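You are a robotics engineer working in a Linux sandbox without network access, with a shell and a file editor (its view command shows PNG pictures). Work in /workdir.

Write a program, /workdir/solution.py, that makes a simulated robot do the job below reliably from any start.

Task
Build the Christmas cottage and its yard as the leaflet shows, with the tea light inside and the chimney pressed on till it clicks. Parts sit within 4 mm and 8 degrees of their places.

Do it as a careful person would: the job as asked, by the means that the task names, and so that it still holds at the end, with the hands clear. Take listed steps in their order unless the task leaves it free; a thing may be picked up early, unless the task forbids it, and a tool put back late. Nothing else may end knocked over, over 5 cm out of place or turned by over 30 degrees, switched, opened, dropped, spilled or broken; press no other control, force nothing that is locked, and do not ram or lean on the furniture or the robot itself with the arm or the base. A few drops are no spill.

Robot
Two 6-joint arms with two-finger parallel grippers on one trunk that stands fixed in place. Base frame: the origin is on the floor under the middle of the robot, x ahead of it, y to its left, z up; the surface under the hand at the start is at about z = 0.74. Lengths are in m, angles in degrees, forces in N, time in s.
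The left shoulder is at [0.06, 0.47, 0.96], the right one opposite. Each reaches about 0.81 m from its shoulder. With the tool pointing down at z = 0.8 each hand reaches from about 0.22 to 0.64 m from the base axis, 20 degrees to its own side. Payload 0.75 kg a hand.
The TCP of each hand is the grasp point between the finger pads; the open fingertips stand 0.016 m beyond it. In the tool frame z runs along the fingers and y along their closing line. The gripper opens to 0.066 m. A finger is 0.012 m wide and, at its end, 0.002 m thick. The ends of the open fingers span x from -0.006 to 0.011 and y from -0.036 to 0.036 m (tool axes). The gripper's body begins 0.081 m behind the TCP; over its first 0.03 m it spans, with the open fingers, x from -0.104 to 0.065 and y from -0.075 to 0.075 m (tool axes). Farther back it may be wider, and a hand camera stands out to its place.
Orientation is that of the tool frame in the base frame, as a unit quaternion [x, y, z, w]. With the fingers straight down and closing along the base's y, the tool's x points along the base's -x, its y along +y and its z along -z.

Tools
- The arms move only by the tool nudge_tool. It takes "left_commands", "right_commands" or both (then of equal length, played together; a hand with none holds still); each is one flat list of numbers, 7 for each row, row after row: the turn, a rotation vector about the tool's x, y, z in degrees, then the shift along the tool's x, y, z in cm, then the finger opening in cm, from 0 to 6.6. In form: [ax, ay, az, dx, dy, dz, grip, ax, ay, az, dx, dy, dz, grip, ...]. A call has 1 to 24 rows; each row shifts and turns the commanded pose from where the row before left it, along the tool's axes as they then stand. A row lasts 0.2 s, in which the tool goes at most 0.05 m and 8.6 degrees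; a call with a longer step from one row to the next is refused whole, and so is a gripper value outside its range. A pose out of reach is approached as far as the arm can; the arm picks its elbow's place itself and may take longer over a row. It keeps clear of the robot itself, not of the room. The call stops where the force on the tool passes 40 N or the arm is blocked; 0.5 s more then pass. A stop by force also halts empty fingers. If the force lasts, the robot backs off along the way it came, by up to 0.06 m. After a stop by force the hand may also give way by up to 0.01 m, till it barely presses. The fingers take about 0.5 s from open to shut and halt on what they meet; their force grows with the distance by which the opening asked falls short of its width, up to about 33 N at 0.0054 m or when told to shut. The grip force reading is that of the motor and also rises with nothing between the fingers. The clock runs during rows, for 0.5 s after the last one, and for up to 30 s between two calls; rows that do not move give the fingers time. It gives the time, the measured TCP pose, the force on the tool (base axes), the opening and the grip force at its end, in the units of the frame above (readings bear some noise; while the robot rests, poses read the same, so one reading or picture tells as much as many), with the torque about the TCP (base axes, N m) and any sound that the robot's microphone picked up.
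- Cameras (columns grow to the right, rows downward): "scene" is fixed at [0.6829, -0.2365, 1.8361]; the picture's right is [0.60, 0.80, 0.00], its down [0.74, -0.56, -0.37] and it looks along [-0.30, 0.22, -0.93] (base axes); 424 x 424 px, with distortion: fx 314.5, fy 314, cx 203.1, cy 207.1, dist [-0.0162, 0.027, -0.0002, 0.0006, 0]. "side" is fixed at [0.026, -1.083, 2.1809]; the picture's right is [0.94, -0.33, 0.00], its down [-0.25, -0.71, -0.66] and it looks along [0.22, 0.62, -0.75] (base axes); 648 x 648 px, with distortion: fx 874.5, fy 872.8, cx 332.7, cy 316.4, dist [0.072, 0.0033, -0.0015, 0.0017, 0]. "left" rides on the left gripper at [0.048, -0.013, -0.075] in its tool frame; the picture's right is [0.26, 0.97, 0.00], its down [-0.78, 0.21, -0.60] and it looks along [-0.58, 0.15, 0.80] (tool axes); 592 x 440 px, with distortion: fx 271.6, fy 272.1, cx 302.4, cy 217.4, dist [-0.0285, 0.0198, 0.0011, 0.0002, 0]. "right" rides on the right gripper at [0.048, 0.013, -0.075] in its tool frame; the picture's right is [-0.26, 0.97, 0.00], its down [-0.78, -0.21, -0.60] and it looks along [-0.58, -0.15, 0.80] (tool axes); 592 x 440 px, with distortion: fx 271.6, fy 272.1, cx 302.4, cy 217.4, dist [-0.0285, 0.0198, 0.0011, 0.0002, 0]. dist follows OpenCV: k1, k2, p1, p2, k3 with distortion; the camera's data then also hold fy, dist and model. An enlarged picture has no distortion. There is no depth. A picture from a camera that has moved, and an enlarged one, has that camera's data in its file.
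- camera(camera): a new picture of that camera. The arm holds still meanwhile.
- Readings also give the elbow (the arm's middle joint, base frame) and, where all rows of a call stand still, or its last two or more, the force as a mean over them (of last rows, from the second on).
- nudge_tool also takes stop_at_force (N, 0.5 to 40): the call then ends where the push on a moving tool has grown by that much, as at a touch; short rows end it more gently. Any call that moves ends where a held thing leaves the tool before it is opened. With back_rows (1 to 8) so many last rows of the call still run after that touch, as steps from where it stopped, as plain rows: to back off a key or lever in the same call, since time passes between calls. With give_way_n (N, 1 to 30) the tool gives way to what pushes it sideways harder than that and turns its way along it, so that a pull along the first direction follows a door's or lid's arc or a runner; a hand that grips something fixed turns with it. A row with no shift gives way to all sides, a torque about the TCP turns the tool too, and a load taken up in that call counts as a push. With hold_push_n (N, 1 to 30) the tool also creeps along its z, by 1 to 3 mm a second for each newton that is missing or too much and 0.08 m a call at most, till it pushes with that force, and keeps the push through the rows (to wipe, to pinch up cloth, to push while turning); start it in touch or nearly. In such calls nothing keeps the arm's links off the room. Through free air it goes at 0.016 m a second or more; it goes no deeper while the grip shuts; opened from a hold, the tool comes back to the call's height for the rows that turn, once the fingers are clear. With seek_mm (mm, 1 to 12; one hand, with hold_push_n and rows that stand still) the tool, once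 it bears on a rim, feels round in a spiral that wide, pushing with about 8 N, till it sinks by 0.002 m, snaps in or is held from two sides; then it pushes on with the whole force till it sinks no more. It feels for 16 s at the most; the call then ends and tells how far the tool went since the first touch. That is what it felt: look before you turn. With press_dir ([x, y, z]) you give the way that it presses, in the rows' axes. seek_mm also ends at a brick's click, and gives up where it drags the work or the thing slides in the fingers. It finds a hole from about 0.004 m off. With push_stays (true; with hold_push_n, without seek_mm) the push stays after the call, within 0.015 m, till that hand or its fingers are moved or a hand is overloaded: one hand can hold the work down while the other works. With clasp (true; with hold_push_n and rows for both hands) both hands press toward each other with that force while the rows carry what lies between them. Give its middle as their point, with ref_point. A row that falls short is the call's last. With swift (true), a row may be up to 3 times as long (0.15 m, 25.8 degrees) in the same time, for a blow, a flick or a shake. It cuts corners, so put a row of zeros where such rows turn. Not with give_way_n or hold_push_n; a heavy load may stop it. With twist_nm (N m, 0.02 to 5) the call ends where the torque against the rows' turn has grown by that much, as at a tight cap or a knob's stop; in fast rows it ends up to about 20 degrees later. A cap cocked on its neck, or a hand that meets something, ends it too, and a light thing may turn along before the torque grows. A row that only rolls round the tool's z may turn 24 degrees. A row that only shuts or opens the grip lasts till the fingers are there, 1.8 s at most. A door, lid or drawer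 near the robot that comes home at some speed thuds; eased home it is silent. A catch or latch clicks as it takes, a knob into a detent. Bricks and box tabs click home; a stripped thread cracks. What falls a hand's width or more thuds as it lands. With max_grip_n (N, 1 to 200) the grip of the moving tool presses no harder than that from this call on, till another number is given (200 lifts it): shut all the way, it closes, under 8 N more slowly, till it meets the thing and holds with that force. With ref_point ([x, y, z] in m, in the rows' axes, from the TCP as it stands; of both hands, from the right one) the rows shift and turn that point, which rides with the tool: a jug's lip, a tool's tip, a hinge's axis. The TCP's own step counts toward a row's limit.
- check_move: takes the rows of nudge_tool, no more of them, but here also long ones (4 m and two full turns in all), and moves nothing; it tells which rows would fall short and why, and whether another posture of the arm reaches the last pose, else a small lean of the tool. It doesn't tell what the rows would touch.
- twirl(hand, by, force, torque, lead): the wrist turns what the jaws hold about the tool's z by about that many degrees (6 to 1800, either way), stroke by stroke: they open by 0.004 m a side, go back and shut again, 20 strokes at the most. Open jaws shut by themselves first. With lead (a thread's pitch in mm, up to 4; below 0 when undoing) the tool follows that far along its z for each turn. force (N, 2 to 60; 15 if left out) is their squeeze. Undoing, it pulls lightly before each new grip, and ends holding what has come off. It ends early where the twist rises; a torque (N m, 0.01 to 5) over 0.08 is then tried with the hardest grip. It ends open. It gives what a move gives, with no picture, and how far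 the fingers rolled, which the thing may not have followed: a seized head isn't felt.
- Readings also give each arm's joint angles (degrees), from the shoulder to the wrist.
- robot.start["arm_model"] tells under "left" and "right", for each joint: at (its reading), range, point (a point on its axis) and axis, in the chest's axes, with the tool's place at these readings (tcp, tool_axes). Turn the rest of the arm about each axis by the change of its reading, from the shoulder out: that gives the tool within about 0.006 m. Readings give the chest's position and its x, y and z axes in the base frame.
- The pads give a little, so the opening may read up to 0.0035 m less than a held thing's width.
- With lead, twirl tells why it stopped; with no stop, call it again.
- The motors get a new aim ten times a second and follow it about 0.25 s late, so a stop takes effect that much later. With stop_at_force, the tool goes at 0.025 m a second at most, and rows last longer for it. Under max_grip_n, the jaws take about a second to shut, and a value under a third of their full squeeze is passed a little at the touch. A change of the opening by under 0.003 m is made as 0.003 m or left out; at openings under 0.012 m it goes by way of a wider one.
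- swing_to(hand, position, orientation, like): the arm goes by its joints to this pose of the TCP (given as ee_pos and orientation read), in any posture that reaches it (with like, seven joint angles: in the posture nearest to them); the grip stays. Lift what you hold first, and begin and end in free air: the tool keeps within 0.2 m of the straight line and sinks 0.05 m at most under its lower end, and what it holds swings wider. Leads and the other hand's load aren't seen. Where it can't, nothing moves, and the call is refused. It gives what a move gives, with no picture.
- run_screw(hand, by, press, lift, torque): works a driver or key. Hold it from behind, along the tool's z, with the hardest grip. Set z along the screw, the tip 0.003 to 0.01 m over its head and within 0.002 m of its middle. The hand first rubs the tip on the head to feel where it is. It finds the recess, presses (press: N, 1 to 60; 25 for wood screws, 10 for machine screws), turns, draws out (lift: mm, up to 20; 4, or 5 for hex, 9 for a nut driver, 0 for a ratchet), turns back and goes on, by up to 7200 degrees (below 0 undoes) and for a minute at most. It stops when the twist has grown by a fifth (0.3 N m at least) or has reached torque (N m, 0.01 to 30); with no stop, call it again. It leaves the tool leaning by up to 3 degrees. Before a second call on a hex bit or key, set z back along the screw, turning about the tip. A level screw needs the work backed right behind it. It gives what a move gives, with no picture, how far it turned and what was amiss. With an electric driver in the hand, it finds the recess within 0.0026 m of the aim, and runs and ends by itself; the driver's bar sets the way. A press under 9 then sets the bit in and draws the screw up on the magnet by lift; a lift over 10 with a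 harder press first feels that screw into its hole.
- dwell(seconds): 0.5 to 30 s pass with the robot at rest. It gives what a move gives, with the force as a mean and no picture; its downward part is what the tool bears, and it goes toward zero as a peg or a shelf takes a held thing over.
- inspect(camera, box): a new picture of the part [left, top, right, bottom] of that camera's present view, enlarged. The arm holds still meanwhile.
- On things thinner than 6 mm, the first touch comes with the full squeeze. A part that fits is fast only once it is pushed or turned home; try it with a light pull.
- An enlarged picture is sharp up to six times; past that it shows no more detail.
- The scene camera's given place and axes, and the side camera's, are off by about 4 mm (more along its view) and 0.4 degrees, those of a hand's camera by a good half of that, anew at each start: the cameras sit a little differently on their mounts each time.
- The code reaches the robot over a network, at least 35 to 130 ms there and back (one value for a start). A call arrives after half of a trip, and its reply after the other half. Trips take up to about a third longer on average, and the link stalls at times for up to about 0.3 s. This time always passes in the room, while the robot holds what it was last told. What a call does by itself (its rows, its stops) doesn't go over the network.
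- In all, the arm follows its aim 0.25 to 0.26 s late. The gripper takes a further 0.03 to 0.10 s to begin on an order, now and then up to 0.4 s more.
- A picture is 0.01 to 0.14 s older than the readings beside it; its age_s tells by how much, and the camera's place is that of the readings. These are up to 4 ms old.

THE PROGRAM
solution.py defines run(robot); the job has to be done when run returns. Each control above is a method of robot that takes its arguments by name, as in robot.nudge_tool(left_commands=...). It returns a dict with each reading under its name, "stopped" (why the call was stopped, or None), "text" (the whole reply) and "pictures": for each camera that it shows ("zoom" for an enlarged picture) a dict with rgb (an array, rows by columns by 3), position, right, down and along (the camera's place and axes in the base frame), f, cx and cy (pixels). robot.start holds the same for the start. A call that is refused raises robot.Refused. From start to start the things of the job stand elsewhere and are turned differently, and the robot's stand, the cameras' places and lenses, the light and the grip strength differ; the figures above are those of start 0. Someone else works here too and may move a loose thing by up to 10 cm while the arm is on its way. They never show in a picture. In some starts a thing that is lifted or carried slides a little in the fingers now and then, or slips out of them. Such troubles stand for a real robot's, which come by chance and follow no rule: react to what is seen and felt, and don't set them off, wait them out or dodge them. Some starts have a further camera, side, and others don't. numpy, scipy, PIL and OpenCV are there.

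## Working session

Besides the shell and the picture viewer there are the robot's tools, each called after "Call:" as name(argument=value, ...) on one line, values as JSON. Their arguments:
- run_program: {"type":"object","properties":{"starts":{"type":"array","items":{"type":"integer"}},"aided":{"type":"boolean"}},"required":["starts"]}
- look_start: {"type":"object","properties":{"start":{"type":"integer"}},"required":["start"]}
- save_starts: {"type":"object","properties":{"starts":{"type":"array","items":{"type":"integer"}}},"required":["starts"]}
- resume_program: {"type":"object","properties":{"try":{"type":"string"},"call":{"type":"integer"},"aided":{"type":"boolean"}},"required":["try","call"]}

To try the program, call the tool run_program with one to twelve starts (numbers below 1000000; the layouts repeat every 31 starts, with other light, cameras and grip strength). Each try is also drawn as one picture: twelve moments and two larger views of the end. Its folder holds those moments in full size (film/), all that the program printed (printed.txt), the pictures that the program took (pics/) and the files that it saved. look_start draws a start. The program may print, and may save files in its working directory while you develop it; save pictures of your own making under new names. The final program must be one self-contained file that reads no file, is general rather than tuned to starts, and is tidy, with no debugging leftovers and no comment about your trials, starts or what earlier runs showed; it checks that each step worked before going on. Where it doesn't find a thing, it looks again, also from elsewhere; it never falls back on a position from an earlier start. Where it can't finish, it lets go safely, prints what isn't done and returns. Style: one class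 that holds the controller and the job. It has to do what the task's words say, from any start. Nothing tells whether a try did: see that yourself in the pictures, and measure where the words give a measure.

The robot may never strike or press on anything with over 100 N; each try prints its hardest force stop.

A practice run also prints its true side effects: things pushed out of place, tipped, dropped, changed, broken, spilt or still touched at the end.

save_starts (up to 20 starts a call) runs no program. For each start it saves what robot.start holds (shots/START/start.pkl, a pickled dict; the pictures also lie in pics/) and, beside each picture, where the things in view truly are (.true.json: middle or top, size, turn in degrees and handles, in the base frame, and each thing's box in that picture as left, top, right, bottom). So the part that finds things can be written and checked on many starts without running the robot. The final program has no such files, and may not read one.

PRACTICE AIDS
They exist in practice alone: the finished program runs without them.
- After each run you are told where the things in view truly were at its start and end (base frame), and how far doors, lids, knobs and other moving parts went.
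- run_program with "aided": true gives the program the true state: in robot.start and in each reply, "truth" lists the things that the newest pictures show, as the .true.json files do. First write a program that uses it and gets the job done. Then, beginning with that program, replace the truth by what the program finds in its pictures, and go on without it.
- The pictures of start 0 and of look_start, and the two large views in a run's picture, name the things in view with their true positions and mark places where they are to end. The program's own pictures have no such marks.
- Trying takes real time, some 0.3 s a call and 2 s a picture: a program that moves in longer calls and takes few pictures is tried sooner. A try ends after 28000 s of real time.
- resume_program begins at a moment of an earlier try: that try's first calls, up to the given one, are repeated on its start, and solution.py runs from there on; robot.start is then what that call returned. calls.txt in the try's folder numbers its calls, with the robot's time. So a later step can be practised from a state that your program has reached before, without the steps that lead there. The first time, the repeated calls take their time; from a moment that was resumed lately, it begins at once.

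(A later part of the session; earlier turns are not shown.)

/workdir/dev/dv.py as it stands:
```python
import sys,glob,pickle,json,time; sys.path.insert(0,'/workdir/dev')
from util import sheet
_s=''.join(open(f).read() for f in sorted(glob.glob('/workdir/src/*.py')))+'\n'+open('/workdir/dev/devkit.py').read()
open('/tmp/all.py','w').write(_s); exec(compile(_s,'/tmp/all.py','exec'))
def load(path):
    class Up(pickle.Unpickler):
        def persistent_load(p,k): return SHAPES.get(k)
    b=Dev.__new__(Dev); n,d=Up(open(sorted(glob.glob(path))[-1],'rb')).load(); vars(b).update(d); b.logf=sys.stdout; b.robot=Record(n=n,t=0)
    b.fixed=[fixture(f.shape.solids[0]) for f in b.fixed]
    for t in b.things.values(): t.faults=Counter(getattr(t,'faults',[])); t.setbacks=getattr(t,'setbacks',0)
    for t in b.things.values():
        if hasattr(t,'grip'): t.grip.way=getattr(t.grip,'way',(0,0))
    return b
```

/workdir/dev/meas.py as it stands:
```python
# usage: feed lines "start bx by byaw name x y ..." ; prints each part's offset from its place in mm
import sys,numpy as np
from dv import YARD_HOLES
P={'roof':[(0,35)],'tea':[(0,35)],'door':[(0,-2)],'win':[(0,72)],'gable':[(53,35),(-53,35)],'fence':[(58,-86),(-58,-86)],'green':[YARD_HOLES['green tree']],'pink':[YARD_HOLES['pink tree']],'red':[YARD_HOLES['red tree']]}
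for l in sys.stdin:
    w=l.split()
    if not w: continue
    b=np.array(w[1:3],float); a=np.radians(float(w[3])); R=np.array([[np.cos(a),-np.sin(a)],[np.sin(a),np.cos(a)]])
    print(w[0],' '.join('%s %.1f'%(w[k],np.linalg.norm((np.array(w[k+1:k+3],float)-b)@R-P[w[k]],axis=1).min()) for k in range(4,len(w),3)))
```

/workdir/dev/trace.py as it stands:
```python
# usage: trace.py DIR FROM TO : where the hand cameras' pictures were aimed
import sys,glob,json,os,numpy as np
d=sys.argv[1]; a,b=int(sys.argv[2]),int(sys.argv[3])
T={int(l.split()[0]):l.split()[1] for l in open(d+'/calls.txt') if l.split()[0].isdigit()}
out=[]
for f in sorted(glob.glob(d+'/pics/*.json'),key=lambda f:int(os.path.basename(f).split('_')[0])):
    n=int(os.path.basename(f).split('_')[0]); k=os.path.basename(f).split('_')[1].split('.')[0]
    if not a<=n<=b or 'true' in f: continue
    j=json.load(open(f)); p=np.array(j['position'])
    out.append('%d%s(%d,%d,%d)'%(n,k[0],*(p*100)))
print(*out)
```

View /workdir/runs/055_start147/film.png

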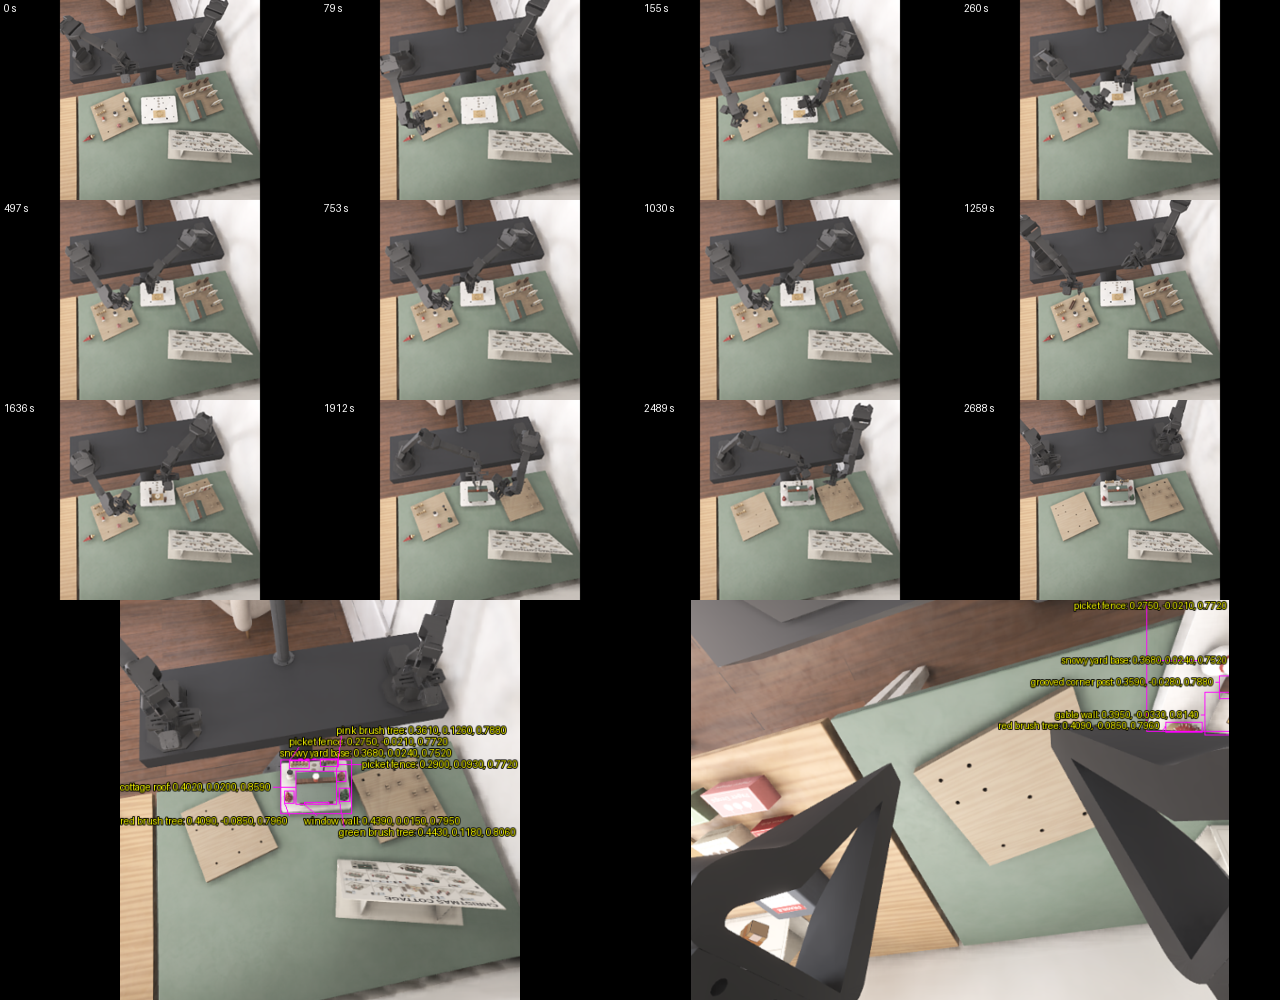

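```bash
cd /workdir && export OMP_NUM_THREADS=1 && P=runs/055_start147/pics; dev/show v/a.png 4 300 $P/151_left.png $P/152_zoom.png $P/167_right.png $P/168_left.png $P/169_zoom.png $P/170_zoom.png $P/173_zoom.png $P/175_zoom.png $P/191_right.png $P/192_left.png $P/209_zoom.png $P/211_zoom.png $P/512_zoom.png $P/513_zoom.png $P/789_zoom.png $P/790_zoom.png; dev/show v/b.png 4 300 $P/915_zoom.png $P/917_zoom.png $P/926_zoom.png $P/928_zoom.png $P/931_right.png $P/932_zoom.png $P/937_right.png $P/938_zoom.png $P/942_zoom.png $P/946_zoom.png $P/948_zoom.png $P/1021_zoom.png $P/1077_right.png $P/1081_zoom.png $P/1083_zoom.png $P/1096_zoom.png
```

```text
(no output)
```

View /workdir/v/a.png

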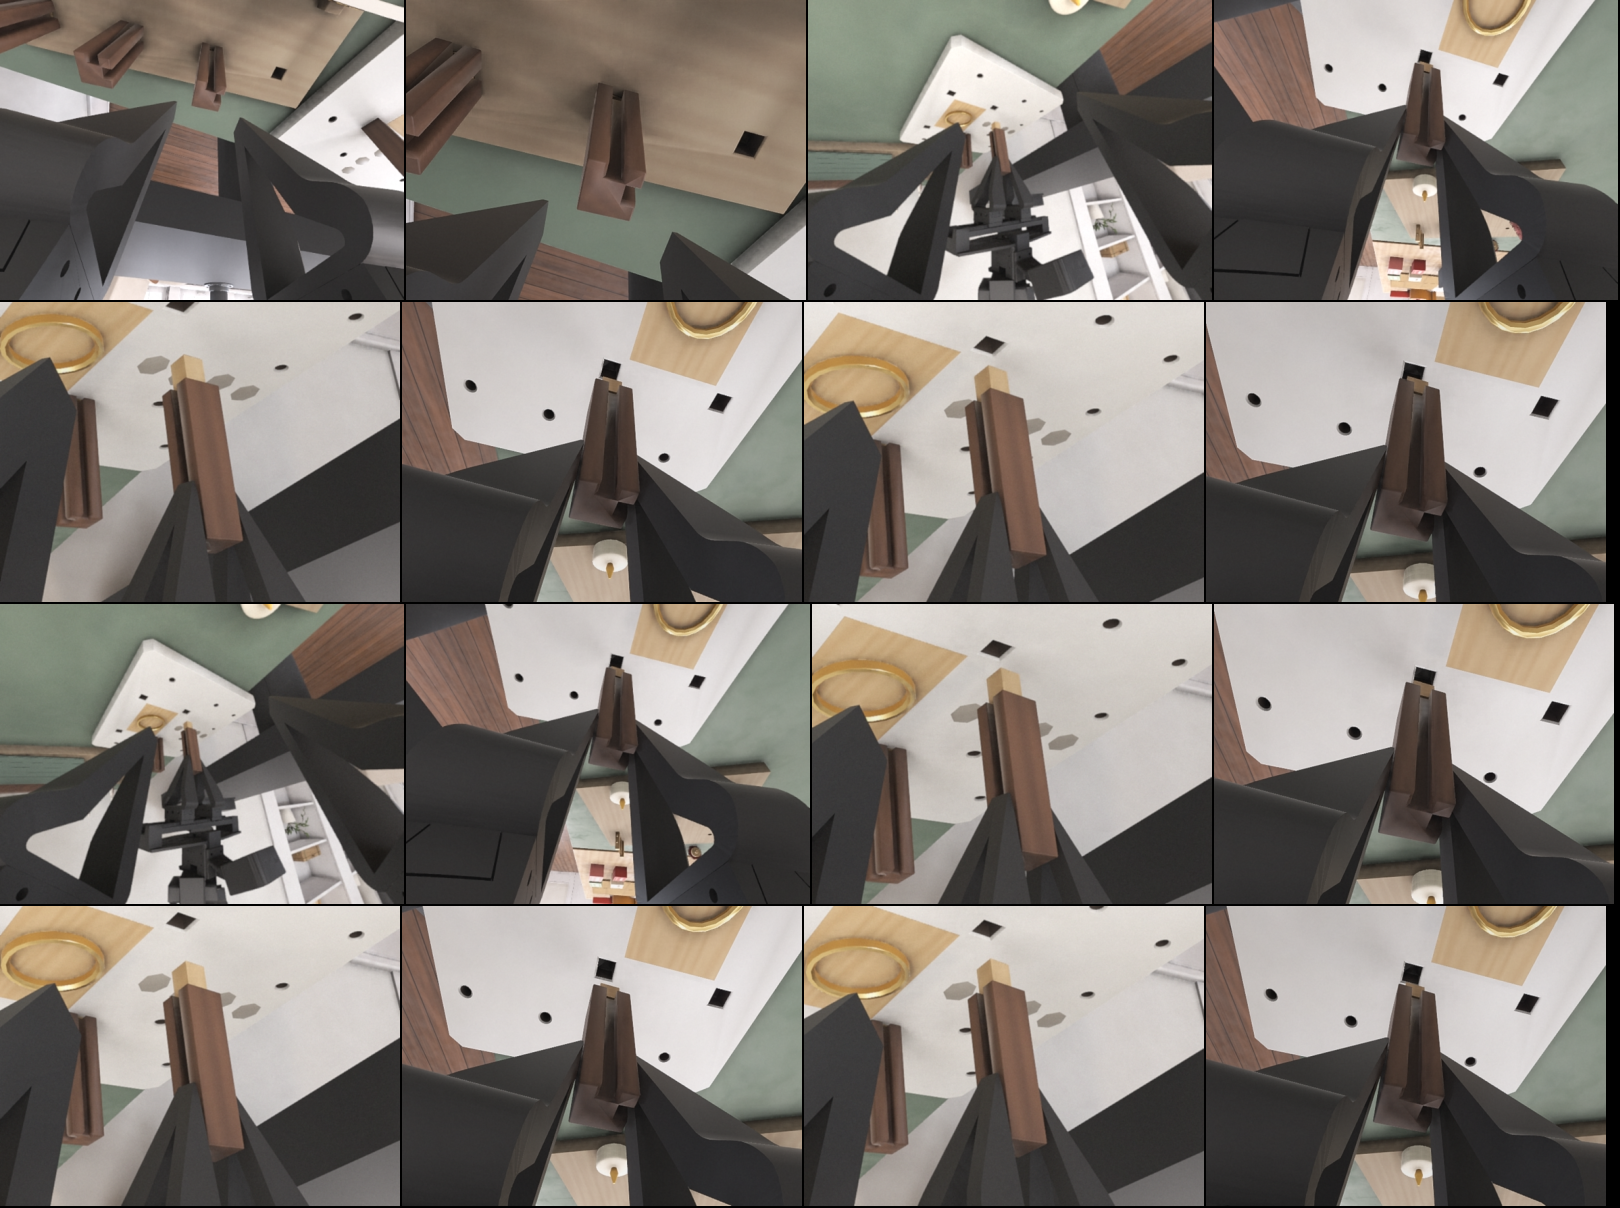

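View /workdir/v/b.png

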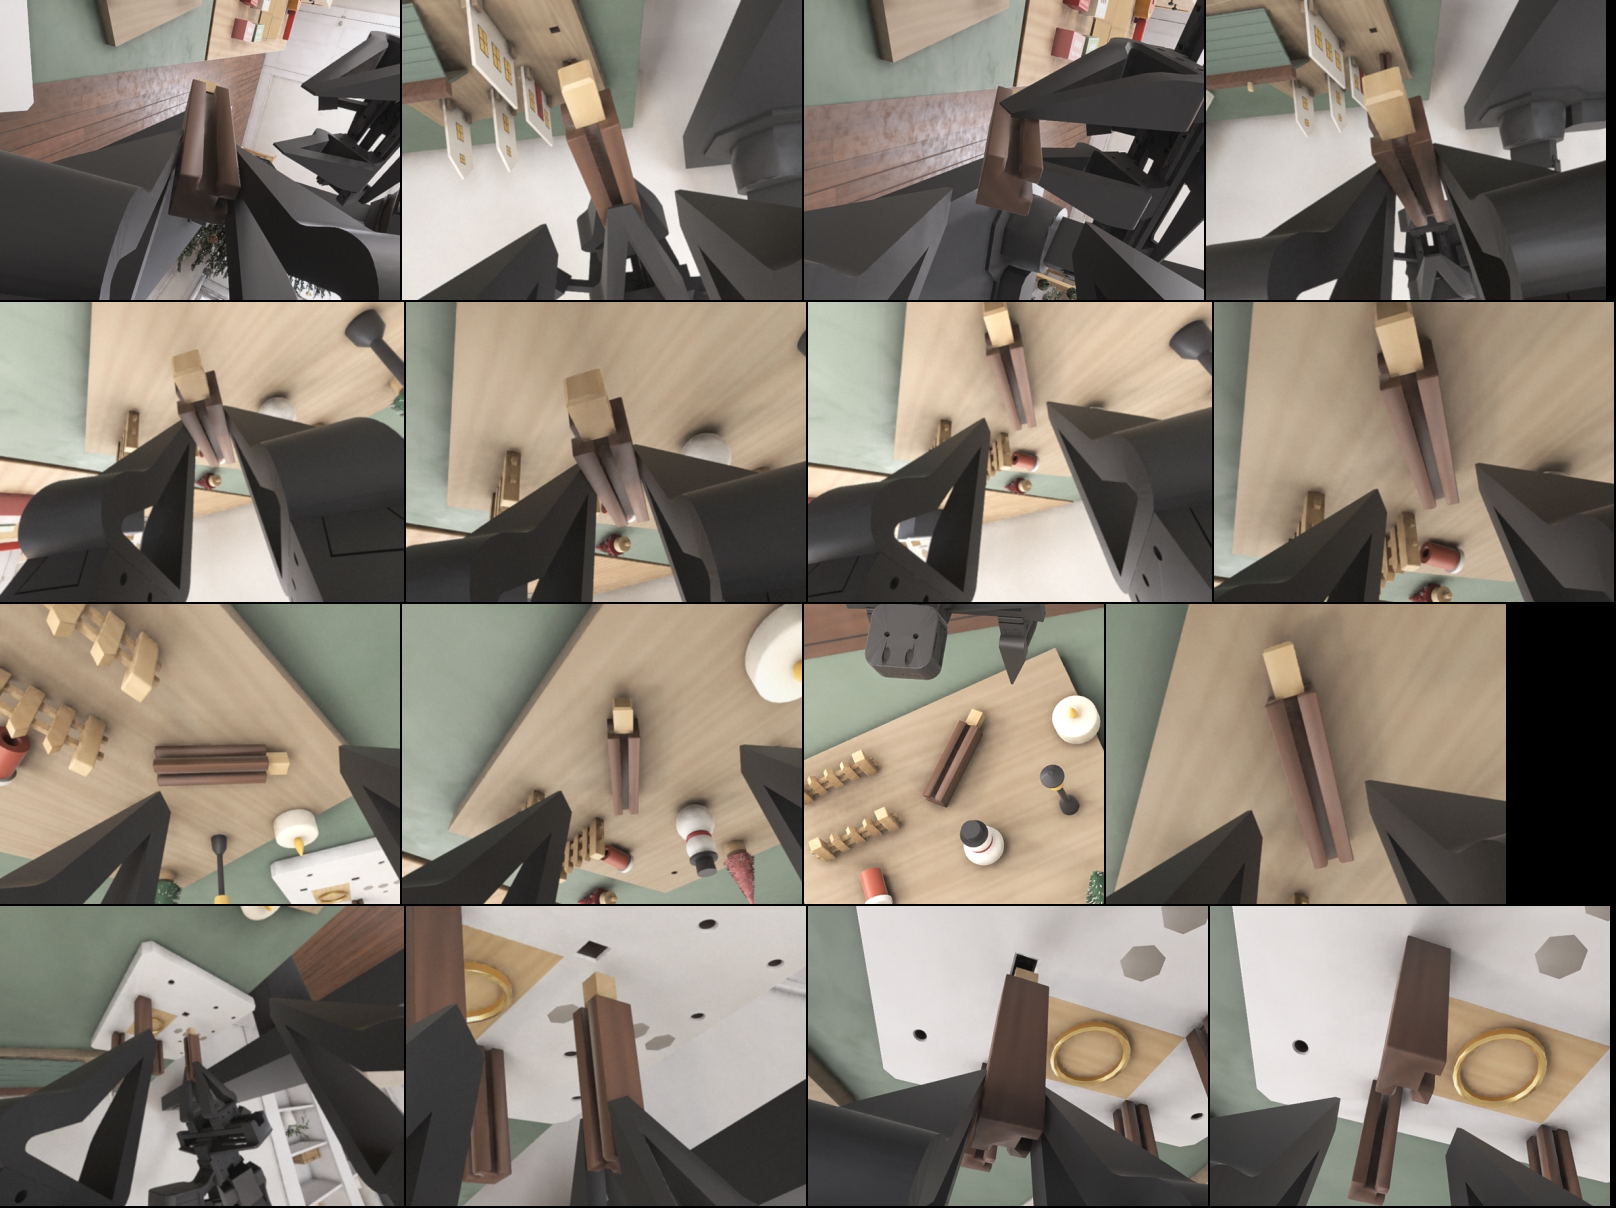

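```bash
cd /workdir && wc -l src/*; cat src/g_handle.py
```

```text
   140 src/a_geom.py
   263 src/b_shapes.py
   354 src/c_vision.py
   534 src/d_control.py
   334 src/e_plan.py
   286 src/f_find.py
   291 src/g_handle.py
   356 src/h_job.py
  2558 total
    # ------------------------------------------------------------ handling a part

    def confirm(self, arms, focus, close=None):
        """Looks, and gives up the step if a thing of the focus is not where it should be."""
        for name in self.look(arms, focus, close):
            if not self.things[name].holder:
                self.things[name].sure = False
            raise Trouble(f"the {name} is not where it was expected")

    def close_on(self, arm, item, grip):
        """Shuts the fingers on a part, which they centre between them."""
        middle = pose(None, PADS)
        off = twist_between(middle, inverse(arm.tool) @ item.pose @ grip.pose @ middle) * [1, 0, 1, 0, 1, 0]
        self.set_grip(arm, 0, max_grip_n=grip.squeeze)
        self.log("closed", item.name, arm.opening * 1e3, grip.width * 1e3, off * U)
        askew = 0.014 if grip.rank < 0 else 0.012 * abs(grip.lean) * DEG
        if not max(grip.width - 0.009, 0.0012) < arm.opening < grip.width + 0.006 + askew:
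            item.faults[grip.rank] += 1
            self.set_grip(arm, grip.opening)
            return False
        if item.holder:
            item.holder.load = None
        item.hold, item.holder, item.grip, item.parent = twisted(middle, off) @ inverse(grip.pose @ middle), arm, grip, None
        arm.load, item.done, item.setbacks = item, False, 0
        self.refresh()
        self.rebind(item, self.slopes(None, 0 * Z), spread_of(0.2, 0.5))
        self.unsettle(item, 1.2)
        return True

    def reach_for(self, item, link, back=Z):
        """Takes the open fingers round a part, from above or from another direction; while in doubt, it looks again."""
        arm, within = link.arm, link.grip.pose
        arm.grip, item.pose = link.opening, link.frame
        try:
            self.travel(arm, shifted(item.pose @ within, 0.045 * back), room=[item.pose @ within])
            self.confirm([arm], [item.parent, item] if item.parent else [item], skin_of(item))
        except Trouble:
            item.faults[link.grip.rank] += 1 if item.sure else 0.4
            raise
        for distance, pace in ((0.016, 0.015), (0.006, 0.01), (0, 0.006)):
            self.move(arm, shifted(item.pose @ within, distance * back), pace)
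            apart = (self.slopes(item, arm.tool[:3, 3]) - self.slopes(arm, arm.tool[:3, 3]))[:3]
            if np.trace(apart @ self.spread @ apart.T) > (2 * MM) ** 2:
                self.log("AGAIN", np.sqrt(np.trace(apart @ self.spread @ apart.T)) * 1e3, arm.joints / DEG)
                self.look([arm], [], skin_of(item))
            if distance < 0.01 and link.opening - link.grip.width < 4 * MM:
                self.settle(arm, shifted(item.pose @ within, distance * back), 0.7 * MM)
        self.settle(arm, item.pose @ within, 1.8 * MM, 2)

    def take(self, item, link, back=Z):
        """Grips a part and lifts it."""
        arm, parent = link.arm, item.parent
        self.reach_for(item, link, back)
        if parent:
            self.unsettle(parent, 2)
        if not self.close_on(arm, item, altered(link.grip, opening=link.opening)):
            item.sure = False
            raise Trouble(f"the fingers missed the {item.name}")
        self.move(arm, shifted(arm.tool, 0.02 * Z), pace=0.008, rest=0, free=False)
        housed = parent is self.things["base"]
        self.move(arm, shifted(arm.tool, max(0.025, housed * PARTS[item.kind].entry) * Z), pace=0.015, rest=2)
        if link.grip.lean:                                    # the fingers may or may not have pressed the part straight
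            item.hold = inverse(swivelled(inverse(item.hold), -X * link.grip.lean / 2))
            self.refresh()
            self.unsettle(item, 4)
            self.look([arm], [item], skin_of(item))
            self.log("FETCH", item.name, link.grip.lean, twist_between(np.eye(4), inverse(item.grip.pose) @ inverse(item.hold)) * U, arm.opening * 1e3)

    def scoop(self, item):
        """Takes a wall that has fallen over."""
        best, obstacles = Record(cost=np.inf), self.others()
        for grip, arm in product(fallen_grips(item), self.arms.values()):
            tool = item.pose @ grip.pose
            cost = grip.cost + self.strain(arm, backed(tool, 0.045), tool, shifted(tool, 0.09 * Z))
            stages = (arm_things(arm.hand, backed(tool, back), grip.opening) for back in (0.002, 0.02, 0.045))
            if cost < best.cost and all(gap(pieces[:2], obstacles, MM) >= grip.room
                                        and gap(pieces[2:], obstacles, 0.008) >= 0.008 for pieces in stages):
                best = Record(cost=cost, arm=arm, frame=item.pose, opening=grip.opening, grip=grip)
        if best.cost == np.inf:
            raise Trouble(f"no finger gets under the {item.name}")
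        self.log("SCOOP", best.arm.hand, best.cost, best.opening, best.grip.straight[:3, 3] * 1e3, (item.pose @ best.grip.pose)[:3, 2], item.pose[:3, 1])
        self.take(item, best, -(item.pose @ best.grip.pose)[:3, 2])
        item.hold = inverse(best.grip.straight)
        self.move(best.arm, shifted(best.arm.tool, 0.045 * Z), pace=0.015, rest=2)
        self.unsettle(item, 3)
        self.look([best.arm], [item], skin_of(item))

    def hand_over(self, item, meeting):
        """Passes the held part to the other hand."""
        giver, taker, opening = item.holder, self.partner(item.holder), item.grip.opening
        item.hold, taker.grip = meeting.hold, meeting.grip.opening
        self.travel(giver, meeting.frame @ inverse(item.hold))
        if not self.route(taker, backed(meeting.frame @ meeting.grip.pose, 0.06), 0.012):  # it is trapped behind the giver
            self.withdraw(giver)
            self.withdraw(taker)
            self.travel(giver, meeting.frame @ inverse(item.hold))
        self.travel(taker, backed(item.pose @ meeting.grip.pose, 0.06), alone=True)
        self.unsettle(item, 2)
        self.confirm([giver, taker], [item], skin_of(item))
        self.move(taker, backed(item.pose @ meeting.grip.pose, 0.025), pace=0.015)
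        self.look([taker], [item])
        self.move(taker, backed(item.pose @ meeting.grip.pose, 0.008), pace=0.01)
        self.move(taker, item.pose @ meeting.grip.pose, pace=0.006)
        self.settle(taker, item.pose @ meeting.grip.pose, 1.5 * MM, 3)
        passed = self.close_on(taker, item, meeting.grip)
        if passed:
            self.set_grip(giver, opening)
        leaving = giver if passed else taker
        self.move(leaving, backed(leaving.tool, 0.06), pace=0.015, rest=2)
        if not passed:
            raise Trouble(f"the other hand missed the {item.name}")
        self.confirm([giver, taker], [item], skin_of(item))

    def fit_in(self, item, parent, link):
        """Sets the held part into its seat and lets it go. The other hand watches."""
        arm, helper, entry = item.holder, self.partner(item.holder), PARTS[item.kind].entry
        spot, base = inverse(parent.pose) @ link.frame, self.things["base"]
        bearers = [base, parent] if parent.name == "roof" else [parent]
        feet = item.shape.skin[item.shape.skin[:, 2] < item.shape.skin[:, 2].min() + MM]
        wide = np.ptp(feet[:, 0]) > 0.05 and item.kind not in FLAT_FOOTED

        def over(height, aside=0 * Z):
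            return shifted(parent.pose @ spot, height * Z + aside) @ inverse(item.hold)

        def error():
            return twist_between(parent.pose @ spot, item.pose)

        def entered():
            heights = (carry(item.pose, feet) - carry(parent.pose @ spot, feet))[:, 2]
            return error()[2] < max(entry - 0.0035, 0.0025) and (item.kind in FLAT_FOOTED or heights.max() < entry - 0.002)

        def look(close=False, size=0):
            mouth = carry(shifted(parent.pose @ spot, entry * Z), item.shape.skin[item.shape.skin[:, 2] < 0.02])
            for bearer in bearers:
                self.unsettle(bearer, min(size, 0.7))
            self.unsettle(item, size)
            self.confirm(watchers, bearers + [item], np.vstack([mouth, skin_of(item)]) if close else None)

        self.travel(arm, over(entry + 0.03), room=[over(0)])
        busy = [piece for height in (0, entry + 0.03) for piece in arm_things(arm.hand, over(height), link.opening)]
        views = self.viewpoints(helper, [moved(item, shifted(link.frame, height * Z)) for height in (entry, 0)],
                                link.frame[:3, 3] + (entry + feet[0, 2]) * Z, 0.2, over(0)[:3, 1], busy)
        watchers = [helper, arm] if self.watch_from(views, alone=True) else [arm]
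        look(size=2)
        link = self.easiest(arm, item, [parent.pose @ spot], self.held_grip(item), entry + 0.01, np.inf)
        if not link:
            raise Trouble(f"the {item.name} sits badly in the fingers")
        drift = 0 * Z
        for attempt in range(12):
            closing = unit(arm.tool[:3, 1] * [1, 1, 0])
            aside = np.sqrt(max(attempt - 2, 0)) * MM * (1.2 * np.cos(2.4 * attempt) * np.cross(Z, closing)
                                                         + 0.7 * np.sin(2.4 * attempt) * closing)
            self.move(arm, over(entry + 0.013), pace=0.01, rest=2)
            if attempt % 4 == 0:
                look(close=True)
            for height in (0.008, 0.003):
                self.move(arm, over(entry + height, aside - drift), pace=0.005)
            self.log("hover", error() * U)
            self.move(arm, over(entry - 0.0015, aside - drift), pace=0.003, free=False)
            self.log("touch", error() * U)
            drift += 0.25 * (error()[:3] - aside) * [1, 1, 0]
            self.press(arm, arm.aim, 4, -0.5 * MM * Z)
            self.log("press", error() * U, 4)
            depth = (entry - error()[2]) / MM
            if (1.8 < depth < 4.5 if wide else depth > 1.2 and not entered()) and norm(error()[:2]) < 1.8 * MM + norm(aside):
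                self.press(arm, arm.aim, 2.5, -2.5 * MM * Z)
                self.log("press", error() * U, 10)
            sunk = entered()
            if sunk and wide:
                look(size=1.5)
                self.log("level", error() * U)
            if entered() and self.lower(arm, over, error, look) or self.fast(item):
                break
            self.move(arm, shifted(arm.tool, (entry + 0.02 - error()[2]) * Z), pace=0.008, rest=0, free=False)
            if sunk or attempt % 4 == 1:
                look(size=1)
        else:
            raise Trouble(f"the {item.name} doesn't go in")
        self.let_go(arm, link.opening, parent)
        for bearer in bearers:
            self.unsettle(bearer, 1)
        self.confirm(watchers, bearers + [item], skin_of(item))
        if item.kind == "post":
            self.find_grooves(item, [watcher.view for watcher in watchers])
        self.log("RESULT", item.name, error() * U, *self.notes)

    def lower(self, arm, over, error, look):
        """Lowers a part that has begun to go in; tells whether it got down to its seat."""
        kind = PARTS[arm.load.kind]
        jams, enough = 0, (0.0015, 0.004, 0.005) if kind.round else (0.0015, 0.002, kind.entry / 4)
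        while jams < 3:
            height = error()[2] - 0.012 if error()[2] > 0.016 else -0.002 - 0.0015 * jams
            self.move(arm, over(height), pace=0.006, free=False)
            self.log("lower", height * 1e3, error() * U)
            if height < 0 or error()[2] > height + 0.004:
                look(size=0.7)
                self.log("lowered", error() * U)
                if error()[2] < enough[jams]:
                    return True
                if norm(error()[3:]) > 5 * DEG and not kind.round:
                    break
                jams += 1
        return False

    def fast(self, item):
        """Whether this is the chimney, and it has clicked onto the roof."""
        return self.clicked and item is self.things["chimney"]

    def press_home(self, item, roof):
        """Presses the chimney down with the shut fingers, ever harder, till it is heard to click."""
        top, roof.done = item.shape.skin[:, 2].max(), False
        grips = [Record(pose=grip_pose(Z * (top + 0.006), 0, 0, tilt), width=0, opening=0.006)
                 for tilt in (0, 15, -15, 30, -30, 45, -45)]
        links = [self.easiest(arm, item, ways_round(item.pose, 24), grip, 0.04) for arm in self.arms.values() for grip in grips]
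        if not any(links):
            raise Trouble(f"the {item.name} can't be pressed")
        link = min(filter(None, links), key=lambda link: link.cost - 40 * (link.frame @ link.grip.pose)[2, 2] ** 2)
        arm, within = link.arm, inverse(item.pose) @ link.frame @ link.grip.pose
        arm.grip = 0.04
        self.travel(arm, shifted(item.pose @ within, 0.035 * Z), room=[item.pose @ within])
        self.confirm([arm], [self.things["base"], item], skin_of(item))
        arm.grip = 0.004
        for height in (0.01, 0, -0.007):
            self.move(arm, shifted(item.pose @ within, height * Z), pace=0.006, free=height >= 0)
        start, shift = arm.aim, 0 * Z
        for force in (5, 10, 15, 20, 25, 29):
            shift += (item.pose @ within - arm.tool)[:3, 3] * [1, 1, 0]
            reply = self.press(arm, start, force, shift)
            self.log("home", force, (inverse(item.pose) @ arm.tool @ inverse(within))[:3, 3] * 1e3, reply[arm.hand + "_ft_force"])
            if self.clicked or reply["stopped"] or carry(arm.tool, 0.017 * Z)[2] < item.pose[2, 3] + top - 0.01:
                break
        self.press(arm, start, 0, 0 * Z)
        arm.grip = 0.04
        self.move(arm, shifted(item.pose @ within, 0.035 * Z), pace=0.012, rest=2, free=False)
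        self.check_roof(arm)

    def check_roof(self, arm):
        """Looks where the base, the roof and the chimney are, after the hand has been at them."""
        focus = [self.things[name] for name in ("base", "roof", "chimney")]
        for item in focus:
            self.unsettle(item, 1.5)
        self.confirm([arm], focus, skin_of(focus[1]))
        self.log("HOME", difference("roof", focus[0].pose @ flat(0, 35, 62), focus[1].pose) * U, difference("chimney", focus[1].pose @ flat(0, 0, 60.5), focus[2].pose) * U)

    def slide_roof(self, roof, base, spot):
        """Slides the roof back along its ridge, by the chimney that is fast on it."""
        chimney = self.things["chimney"]
        plan = self.plan_for(chimney, chimney.pose)
        if not plan:
            raise Trouble("the roof can't be set straight")
        arm = plan.start.arm
        self.reach_for(chimney, plan.start)
        shift = (base.pose @ spot - roof.pose)[:3, 3] * [1, 1, 0]
        off = (chimney.pose @ plan.start.grip.pose - arm.tool)[:3, 3] @ arm.tool[:3, 1]
        goal = shifted(arm.tool, shift + off * arm.tool[:3, 1] + MM * Z)
        self.set_grip(arm, 0, max_grip_n=10)
        self.move(arm, goal, pace=0.004)
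        self.settle(arm, goal, 0.8 * MM, 3)
        self.log("SLIDE", shift * 1e3, twist_between(goal, arm.tool) * U)
        self.relocate(roof, shifted(roof.pose, shift), SEATED, base)
        self.set_grip(arm, plan.start.opening)
        self.move(arm, shifted(arm.tool, 0.045 * Z), pace=0.012, rest=2)
        self.check_roof(arm)

    def set_down(self, item, link):
        """Puts the held part down on level ground, and sees how it comes to rest."""
        arm = item.holder
        self.travel(arm, shifted(link.frame, 0.04 * Z) @ inverse(item.hold), room=[link.frame @ inverse(item.hold)])
        self.unsettle(item, 2)
        self.look([arm], [item], skin_of(item))
        for height in (0.012, -0.001):
            self.move(arm, shifted(link.frame, height * Z) @ inverse(item.hold), pace=0.006, free=height > 0)
        self.let_go(arm, link.opening)
        item.sure = not self.look([arm], [item], skin_of(item)) and link.frame[2, 2] > 0.999
        self.locate(item)

    def release(self, arm):
        """Lowers the held part where it is, till it or the hand is about to touch something, and lets it go."""
        tool = arm.tool
        while gap(self.bulk(arm, tool), self.obstacles(arm), 0.003) >= 0.003 and self.strain(arm, tool) < np.inf:
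            tool = shifted(tool, -0.003 * Z)
        self.move(arm, tool, pace=0.01)
        self.let_go(arm, arm.load.grip.opening)

    def let_go(self, arm, opening, parent=None):
        """Opens the fingers and draws them up, clear of the part."""
        item = self.unload(arm, spread_of(1.5, 2), parent)
        self.set_grip(arm, opening)
        rise = skin_of(item)[:, 2].max() - carry(arm.tool, PADS)[2] + 0.025
        self.move(arm, shifted(arm.tool, min(rise, 0.04) * Z), pace=0.012, rest=2)
```

```bash
cd /workdir && export OMP_NUM_THREADS=1 && python dev/trace.py runs/055_start150 20 1000 | tr ' ' '\n' | grep -v z | tr '\n' ' ' | fold -w 200; echo; cd dev; python meas.py <<'E'
145 371 25 -88 door 369 25 win 443 28 gable 407 -27 gable 404 79 roof 405 25 fence 287 -35 fence 284 81 green 430 130 pink 349 124 red 430 -76
146 398 42 -88 door 397 43 win 470 45 gable 434 -10 gable 431 97 tea 434 44 roof 433 44 fence 314 -18 fence 311 97 green 457 147 pink 375 141 red 457 -58
147 368 24 -98 door 366 25 win 439 15 gable 395 -33 gable 409 73 tea 403 20 roof 402 20 fence 275 -21 fence 290 93 green 443 118 pink 361 126 red 409 -85
148 376 16 -90 door 375 17 win 449 17 gable 411 -38 gable 411 69 tea 411 15 roof 411 18 fence 291 -42 fence 290 74 green 439 119 pink 356 116 red 432 -87
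150 391 41 -91 door 389 42 win 463 40 gable 424 -14 gable 426 94 tea 426 41 roof 425 41 fence 304 -15 fence 306 100 green 455 142 pink 373 141 red 444 -63
187 371 66 -87 door 370 66 win 444 69 gable 410 15 gable 405 121 tea 406 69 roof 407 68 fence 288 5 fence 283 120 green 429 172 pink 347 165 red 431 -34
186 367 45 85 door 369 46 win 295 52 gable 336 102 gable 326 -5 tea 332 49 roof 331 48 fence 458 95 fence 448 -20 green 296 -51 pink 378 -56 red 322 153
188 367 40 -98 door 365 39 win 438 29 gable 394 -18 gable 409 87 tea 402 35 roof 401 36 fence 274 -5 fence 290 109 green 443 133 pink 361 141 red 407 -70
158 368 47 -174 door 368 49 win 376 -25 gable 319 6 gable 425 17 tea 372 13 roof 371 11 fence 301 126 fence 416 139 green 477 -3 pink 465 78 red 272 -19
159 375 40 -6 door 376 38 gable 432 70 gable 326 81 tea 379 76 roof 379 75 fence 424 -51 fence 309 -39 green 279 113 pink 274 31 red 483 84
245 418 51 -11 door 419 49 win 432 121 gable 477 75 gable 373 95 tea 425 86 roof 425 85 fence 460 -44 fence 346 -22 green 329 131 pink 316 50 red 530 86
231 364 32 87 door 367 32 win 293 37 gable 332 87 gable 325 -19 tea 329 34 roof 329 36 fence 454 85 fence 447 -31 green 297 -67 pink 379 -69 red 315 138
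E
cd ..; dev/ends 055 1; dev/ends 055 2
```

```text
20r(29,-23,104) 23r(52,-16,86) 27r(61,-30,86) 29s(49,20,190) 34r(25,-49,91) 39r(30,-33,90) 41s(49,20,190) 46r(43,-53,88) 51r(52,-37,88) 53s(49,20,190) 58r(29,-32,89) 62r(43,-24,89) 64s(49,20,190) 69r(
45,-41,88) 74r(45,-26,88) 76s(49,20,190) 79l(49,13,86) 91l(43,11,88) 93l(46,11,88) 104l(41,9,93) 108l(35,21,92) 123r(33,-12,87) 124l(40,3,92) 126r(33,-12,87) 128l(39,3,91) 135r(33,-12,87) 136l(39,3,88
) 140r(33,-12,87) 142l(39,3,92) 146l(35,40,91) 163r(52,-23,93) 164l(32,-2,91) 166r(52,-23,93) 168l(32,-1,89) 176r(52,-23,93) 177l(32,-1,87) 181r(52,-23,93) 183l(32,-1,91) 187l(36,32,90) 203r(23,4,86) 
204l(45,6,90) 206r(23,4,86) 208l(45,6,88) 216r(23,4,86) 217l(45,6,85) 220r(23,4,86) 222l(45,6,89) 226l(37,40,92) 238r(23,3,86) 239l(40,8,92) 241r(23,3,86) 243l(40,8,91) 251r(23,3,86) 252l(40,8,88) 255
r(23,3,86) 257l(40,8,92) 262r(33,-19,91) 278l(47,20,94) 279r(44,3,89) 283l(47,20,94) 285r(44,4,88) 300l(47,20,94) 301r(44,4,89) 311l(47,20,94) 312r(44,4,87) 317l(47,20,94) 319r(44,5,91) 322l(49,51,93)
 337r(36,-23,93) 338l(35,-2,99) 340r(36,-23,93) 342l(34,-2,97) 349r(36,-23,93) 350l(34,-2,95) 357r(36,-23,93) 358l(34,-2,88) 361r(36,-23,93) 363l(34,-2,92) 366l(56,36,95) 378r(49,-13,93) 379l(37,8,101
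) 381r(49,-13,93) 383l(37,8,99) 389r(49,-13,93) 390l(36,8,97) 396r(49,-13,93) 397l(37,8,91) 401r(49,-13,93) 403l(37,8,95) 407l(41,32,94) 422r(23,3,93) 423l(47,0,100) 425r(23,3,93) 427l(47,0,97) 433r(2
3,3,93) 434l(47,0,96) 442r(23,3,93) 443l(47,0,89) 446r(23,3,93) 448l(47,0,93) 453l(42,46,94) 469r(16,-2,93) 470l(40,0,99) 474r(16,-2,93) 476l(39,0,98) 483r(16,-2,93) 484l(39,0,95) 492r(16,-2,93) 493l(
39,0,89) 496r(16,-2,93) 498l(39,0,93) 503l(36,29,96) 507l(52,45,96) 509s(49,20,190) 513l(52,23,93) 524r(19,4,94) 525l(42,10,99) 527r(19,4,94) 529l(41,10,98) 538r(19,4,94) 539l(41,10,96) 544r(19,4,94) 
546l(41,10,99) 551r(54,-33,90) 566l(52,19,97) 567r(32,5,94) 569l(52,19,97) 571r(32,5,92) 578l(52,19,97) 579r(32,5,89) 582l(52,19,97) 584r(32,5,93) 590l(44,4,105) 599l(44,4,105) 603r(56,-16,85) 617r(33
,-12,102) 619l(32,8,110) 622l(33,5,109) 629r(32,-17,105) 631l(33,3,108) 637r(20,7,93) 638l(44,22,87) 640r(20,7,93) 642l(44,22,85) 650r(20,7,93) 651l(44,22,82) 654r(20,7,93) 656l(44,22,86) 661r(36,-50,
88) 675l(1,4,92) 676r(28,-5,88) 678l(1,4,92) 680r(28,-5,87) 688l(1,4,92) 689r(28,-5,84) 692l(1,4,92) 694r(28,-5,88) 700l(27,-7,86) 714r(23,0,90) 715l(35,22,85) 717r(23,0,90) 719l(36,22,84) 726r(23,0,9
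0) 727l(36,22,81) 730r(23,0,90) 732l(36,22,85) 737r(56,-50,89) 751l(31,-9,91) 752r(57,-44,82) 754l(31,-9,91) 756r(57,-44,80) 763l(31,-9,91) 764r(57,-45,78) 769l(31,-9,91) 771r(57,-45,82) 774r(57,-43,8
7) 790l(23,-5,90) 791r(48,-13,87) 793l(23,-5,90) 795r(48,-13,85) 802l(23,-5,90) 803r(48,-13,82) 806l(23,-5,90) 808r(48,-13,86) 813r(39,-24,90) 828l(28,22,89) 829r(30,-10,89) 831l(28,22,89) 833r(30,-9,
88) 840l(28,22,89) 841r(30,-9,86) 844l(28,22,89) 846r(30,-9,90) 849r(44,-26,94) 863l(34,30,86) 864r(28,4,93) 866l(34,30,86) 868r(28,4,91) 876l(34,30,86) 877r(28,4,89) 880l(34,30,86) 882r(28,4,93) 887r
(42,-41,91) 898r(37,-3,115) 900l(34,15,112) 903l(36,13,107) 909r(36,-6,120) 911l(37,11,106) 917r(8,-2,93) 918l(30,20,87) 920r(8,-2,93) 922l(30,20,85) 929r(8,-2,93) 930l(30,21,83) 932r(8,-2,93) 933l(30
,20,83) 936r(8,-2,93) 938l(30,20,87) 942r(36,-30,89) 957l(37,23,93) 958r(29,-7,89) 960l(37,23,93) 962r(29,-7,87) 968l(37,23,93) 969r(29,-7,86) 973l(37,23,93) 974r(29,-7,85) 977l(37,23,93) 979r(29,-7,8
9) 986l(19,4,101) 992r(19,4,100) 
145 door 0.1 win 0.5 gable 0.9 gable 0.2 roof 1.6 fence 1.0 fence 1.4 green 0.6 pink 1.5 red 0.4
146 door 1.5 win 0.5 gable 0.9 gable 0.8 tea 1.3 roof 0.8 fence 1.0 fence 1.0 green 0.6 pink 0.5 red 1.1
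147 door 0.7 win 1.1 gable 0.5 gable 1.7 tea 0.9 roof 1.1 fence 0.5 fence 1.0 green 1.0 pink 1.1 red 1.1
148 door 1.4 win 1.4 gable 1.0 gable 0.0 tea 1.0 roof 2.0 fence 1.0 fence 0.0 green 1.0 pink 0.0 red 1.0
150 door 1.0 win 0.3 gable 1.8 gable 1.1 tea 0.6 roof 1.2 fence 0.5 fence 0.5 green 0.9 pink 0.4 red 0.2
187 door 1.0 win 1.3 gable 1.3 gable 1.8 tea 1.2 roof 1.1 fence 1.4 fence 1.1 green 1.5 pink 1.2 red 0.3
186 door 1.2 win 0.8 gable 1.4 gable 1.5 tea 1.0 roof 1.1 fence 0.4 fence 0.5 green 1.2 pink 0.4 red 1.0
188 door 1.3 win 1.0 gable 0.7 gable 0.6 tea 0.4 roof 1.1 fence 0.5 fence 0.4 green 0.5 pink 0.8 red 0.4
158 door 0.2 win 0.6 gable 0.7 gable 1.0 tea 0.9 roof 1.4 fence 0.6 fence 0.8 green 0.9 pink 0.7 red 0.9
159 door 1.2 gable 1.0 gable 0.7 tea 1.2 roof 0.4 fence 0.7 fence 0.8 green 0.6 pink 0.7 red 0.2
245 door 1.4 win 0.7 gable 0.4 gable 0.6 tea 0.7 roof 0.5 fence 1.6 fence 1.4 green 0.6 pink 0.4 red 0.8
231 door 1.0 win 1.5 gable 0.3 gable 1.3 tea 0.2 roof 2.2 fence 1.2 fence 0.6 green 0.7 pink 0.3 red 0.6
055_start145/pics/1026_zoom.png 055_start146/pics/1093_zoom.png 055_start147/pics/1830_zoom.png 055_start148/pics/982_zoom.png 055_start150/pics/993_zoom.png 055_start158/pics/948_zoom.png 055_start159/pics/1005_zoom.png 055_start186/pics/1071_zoom.png 055_start187/pics/1048_zoom.png 055_start188/pics/1052_zoom.png 055_start231/pics/1120_zoom.png 055_start245/pics/995_zoom.png 055_start145/pics/1020_zoom.png 055_start146/pics/1087_zoom.png 055_start147/pics/1824_zoom.png 055_start148/pics/976_zoom.png 055_start150/pics/987_zoom.png 055_start158/pics/942_zoom.png 055_start159/pics/999_zoom.png 055_start186/pics/1065_zoom.png 055_start187/pics/1043_zoom.png 055_start188/pics/1046_zoom.png 055_start231/pics/1114_zoom.png 055_start245/pics/989_zoom.png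 
```

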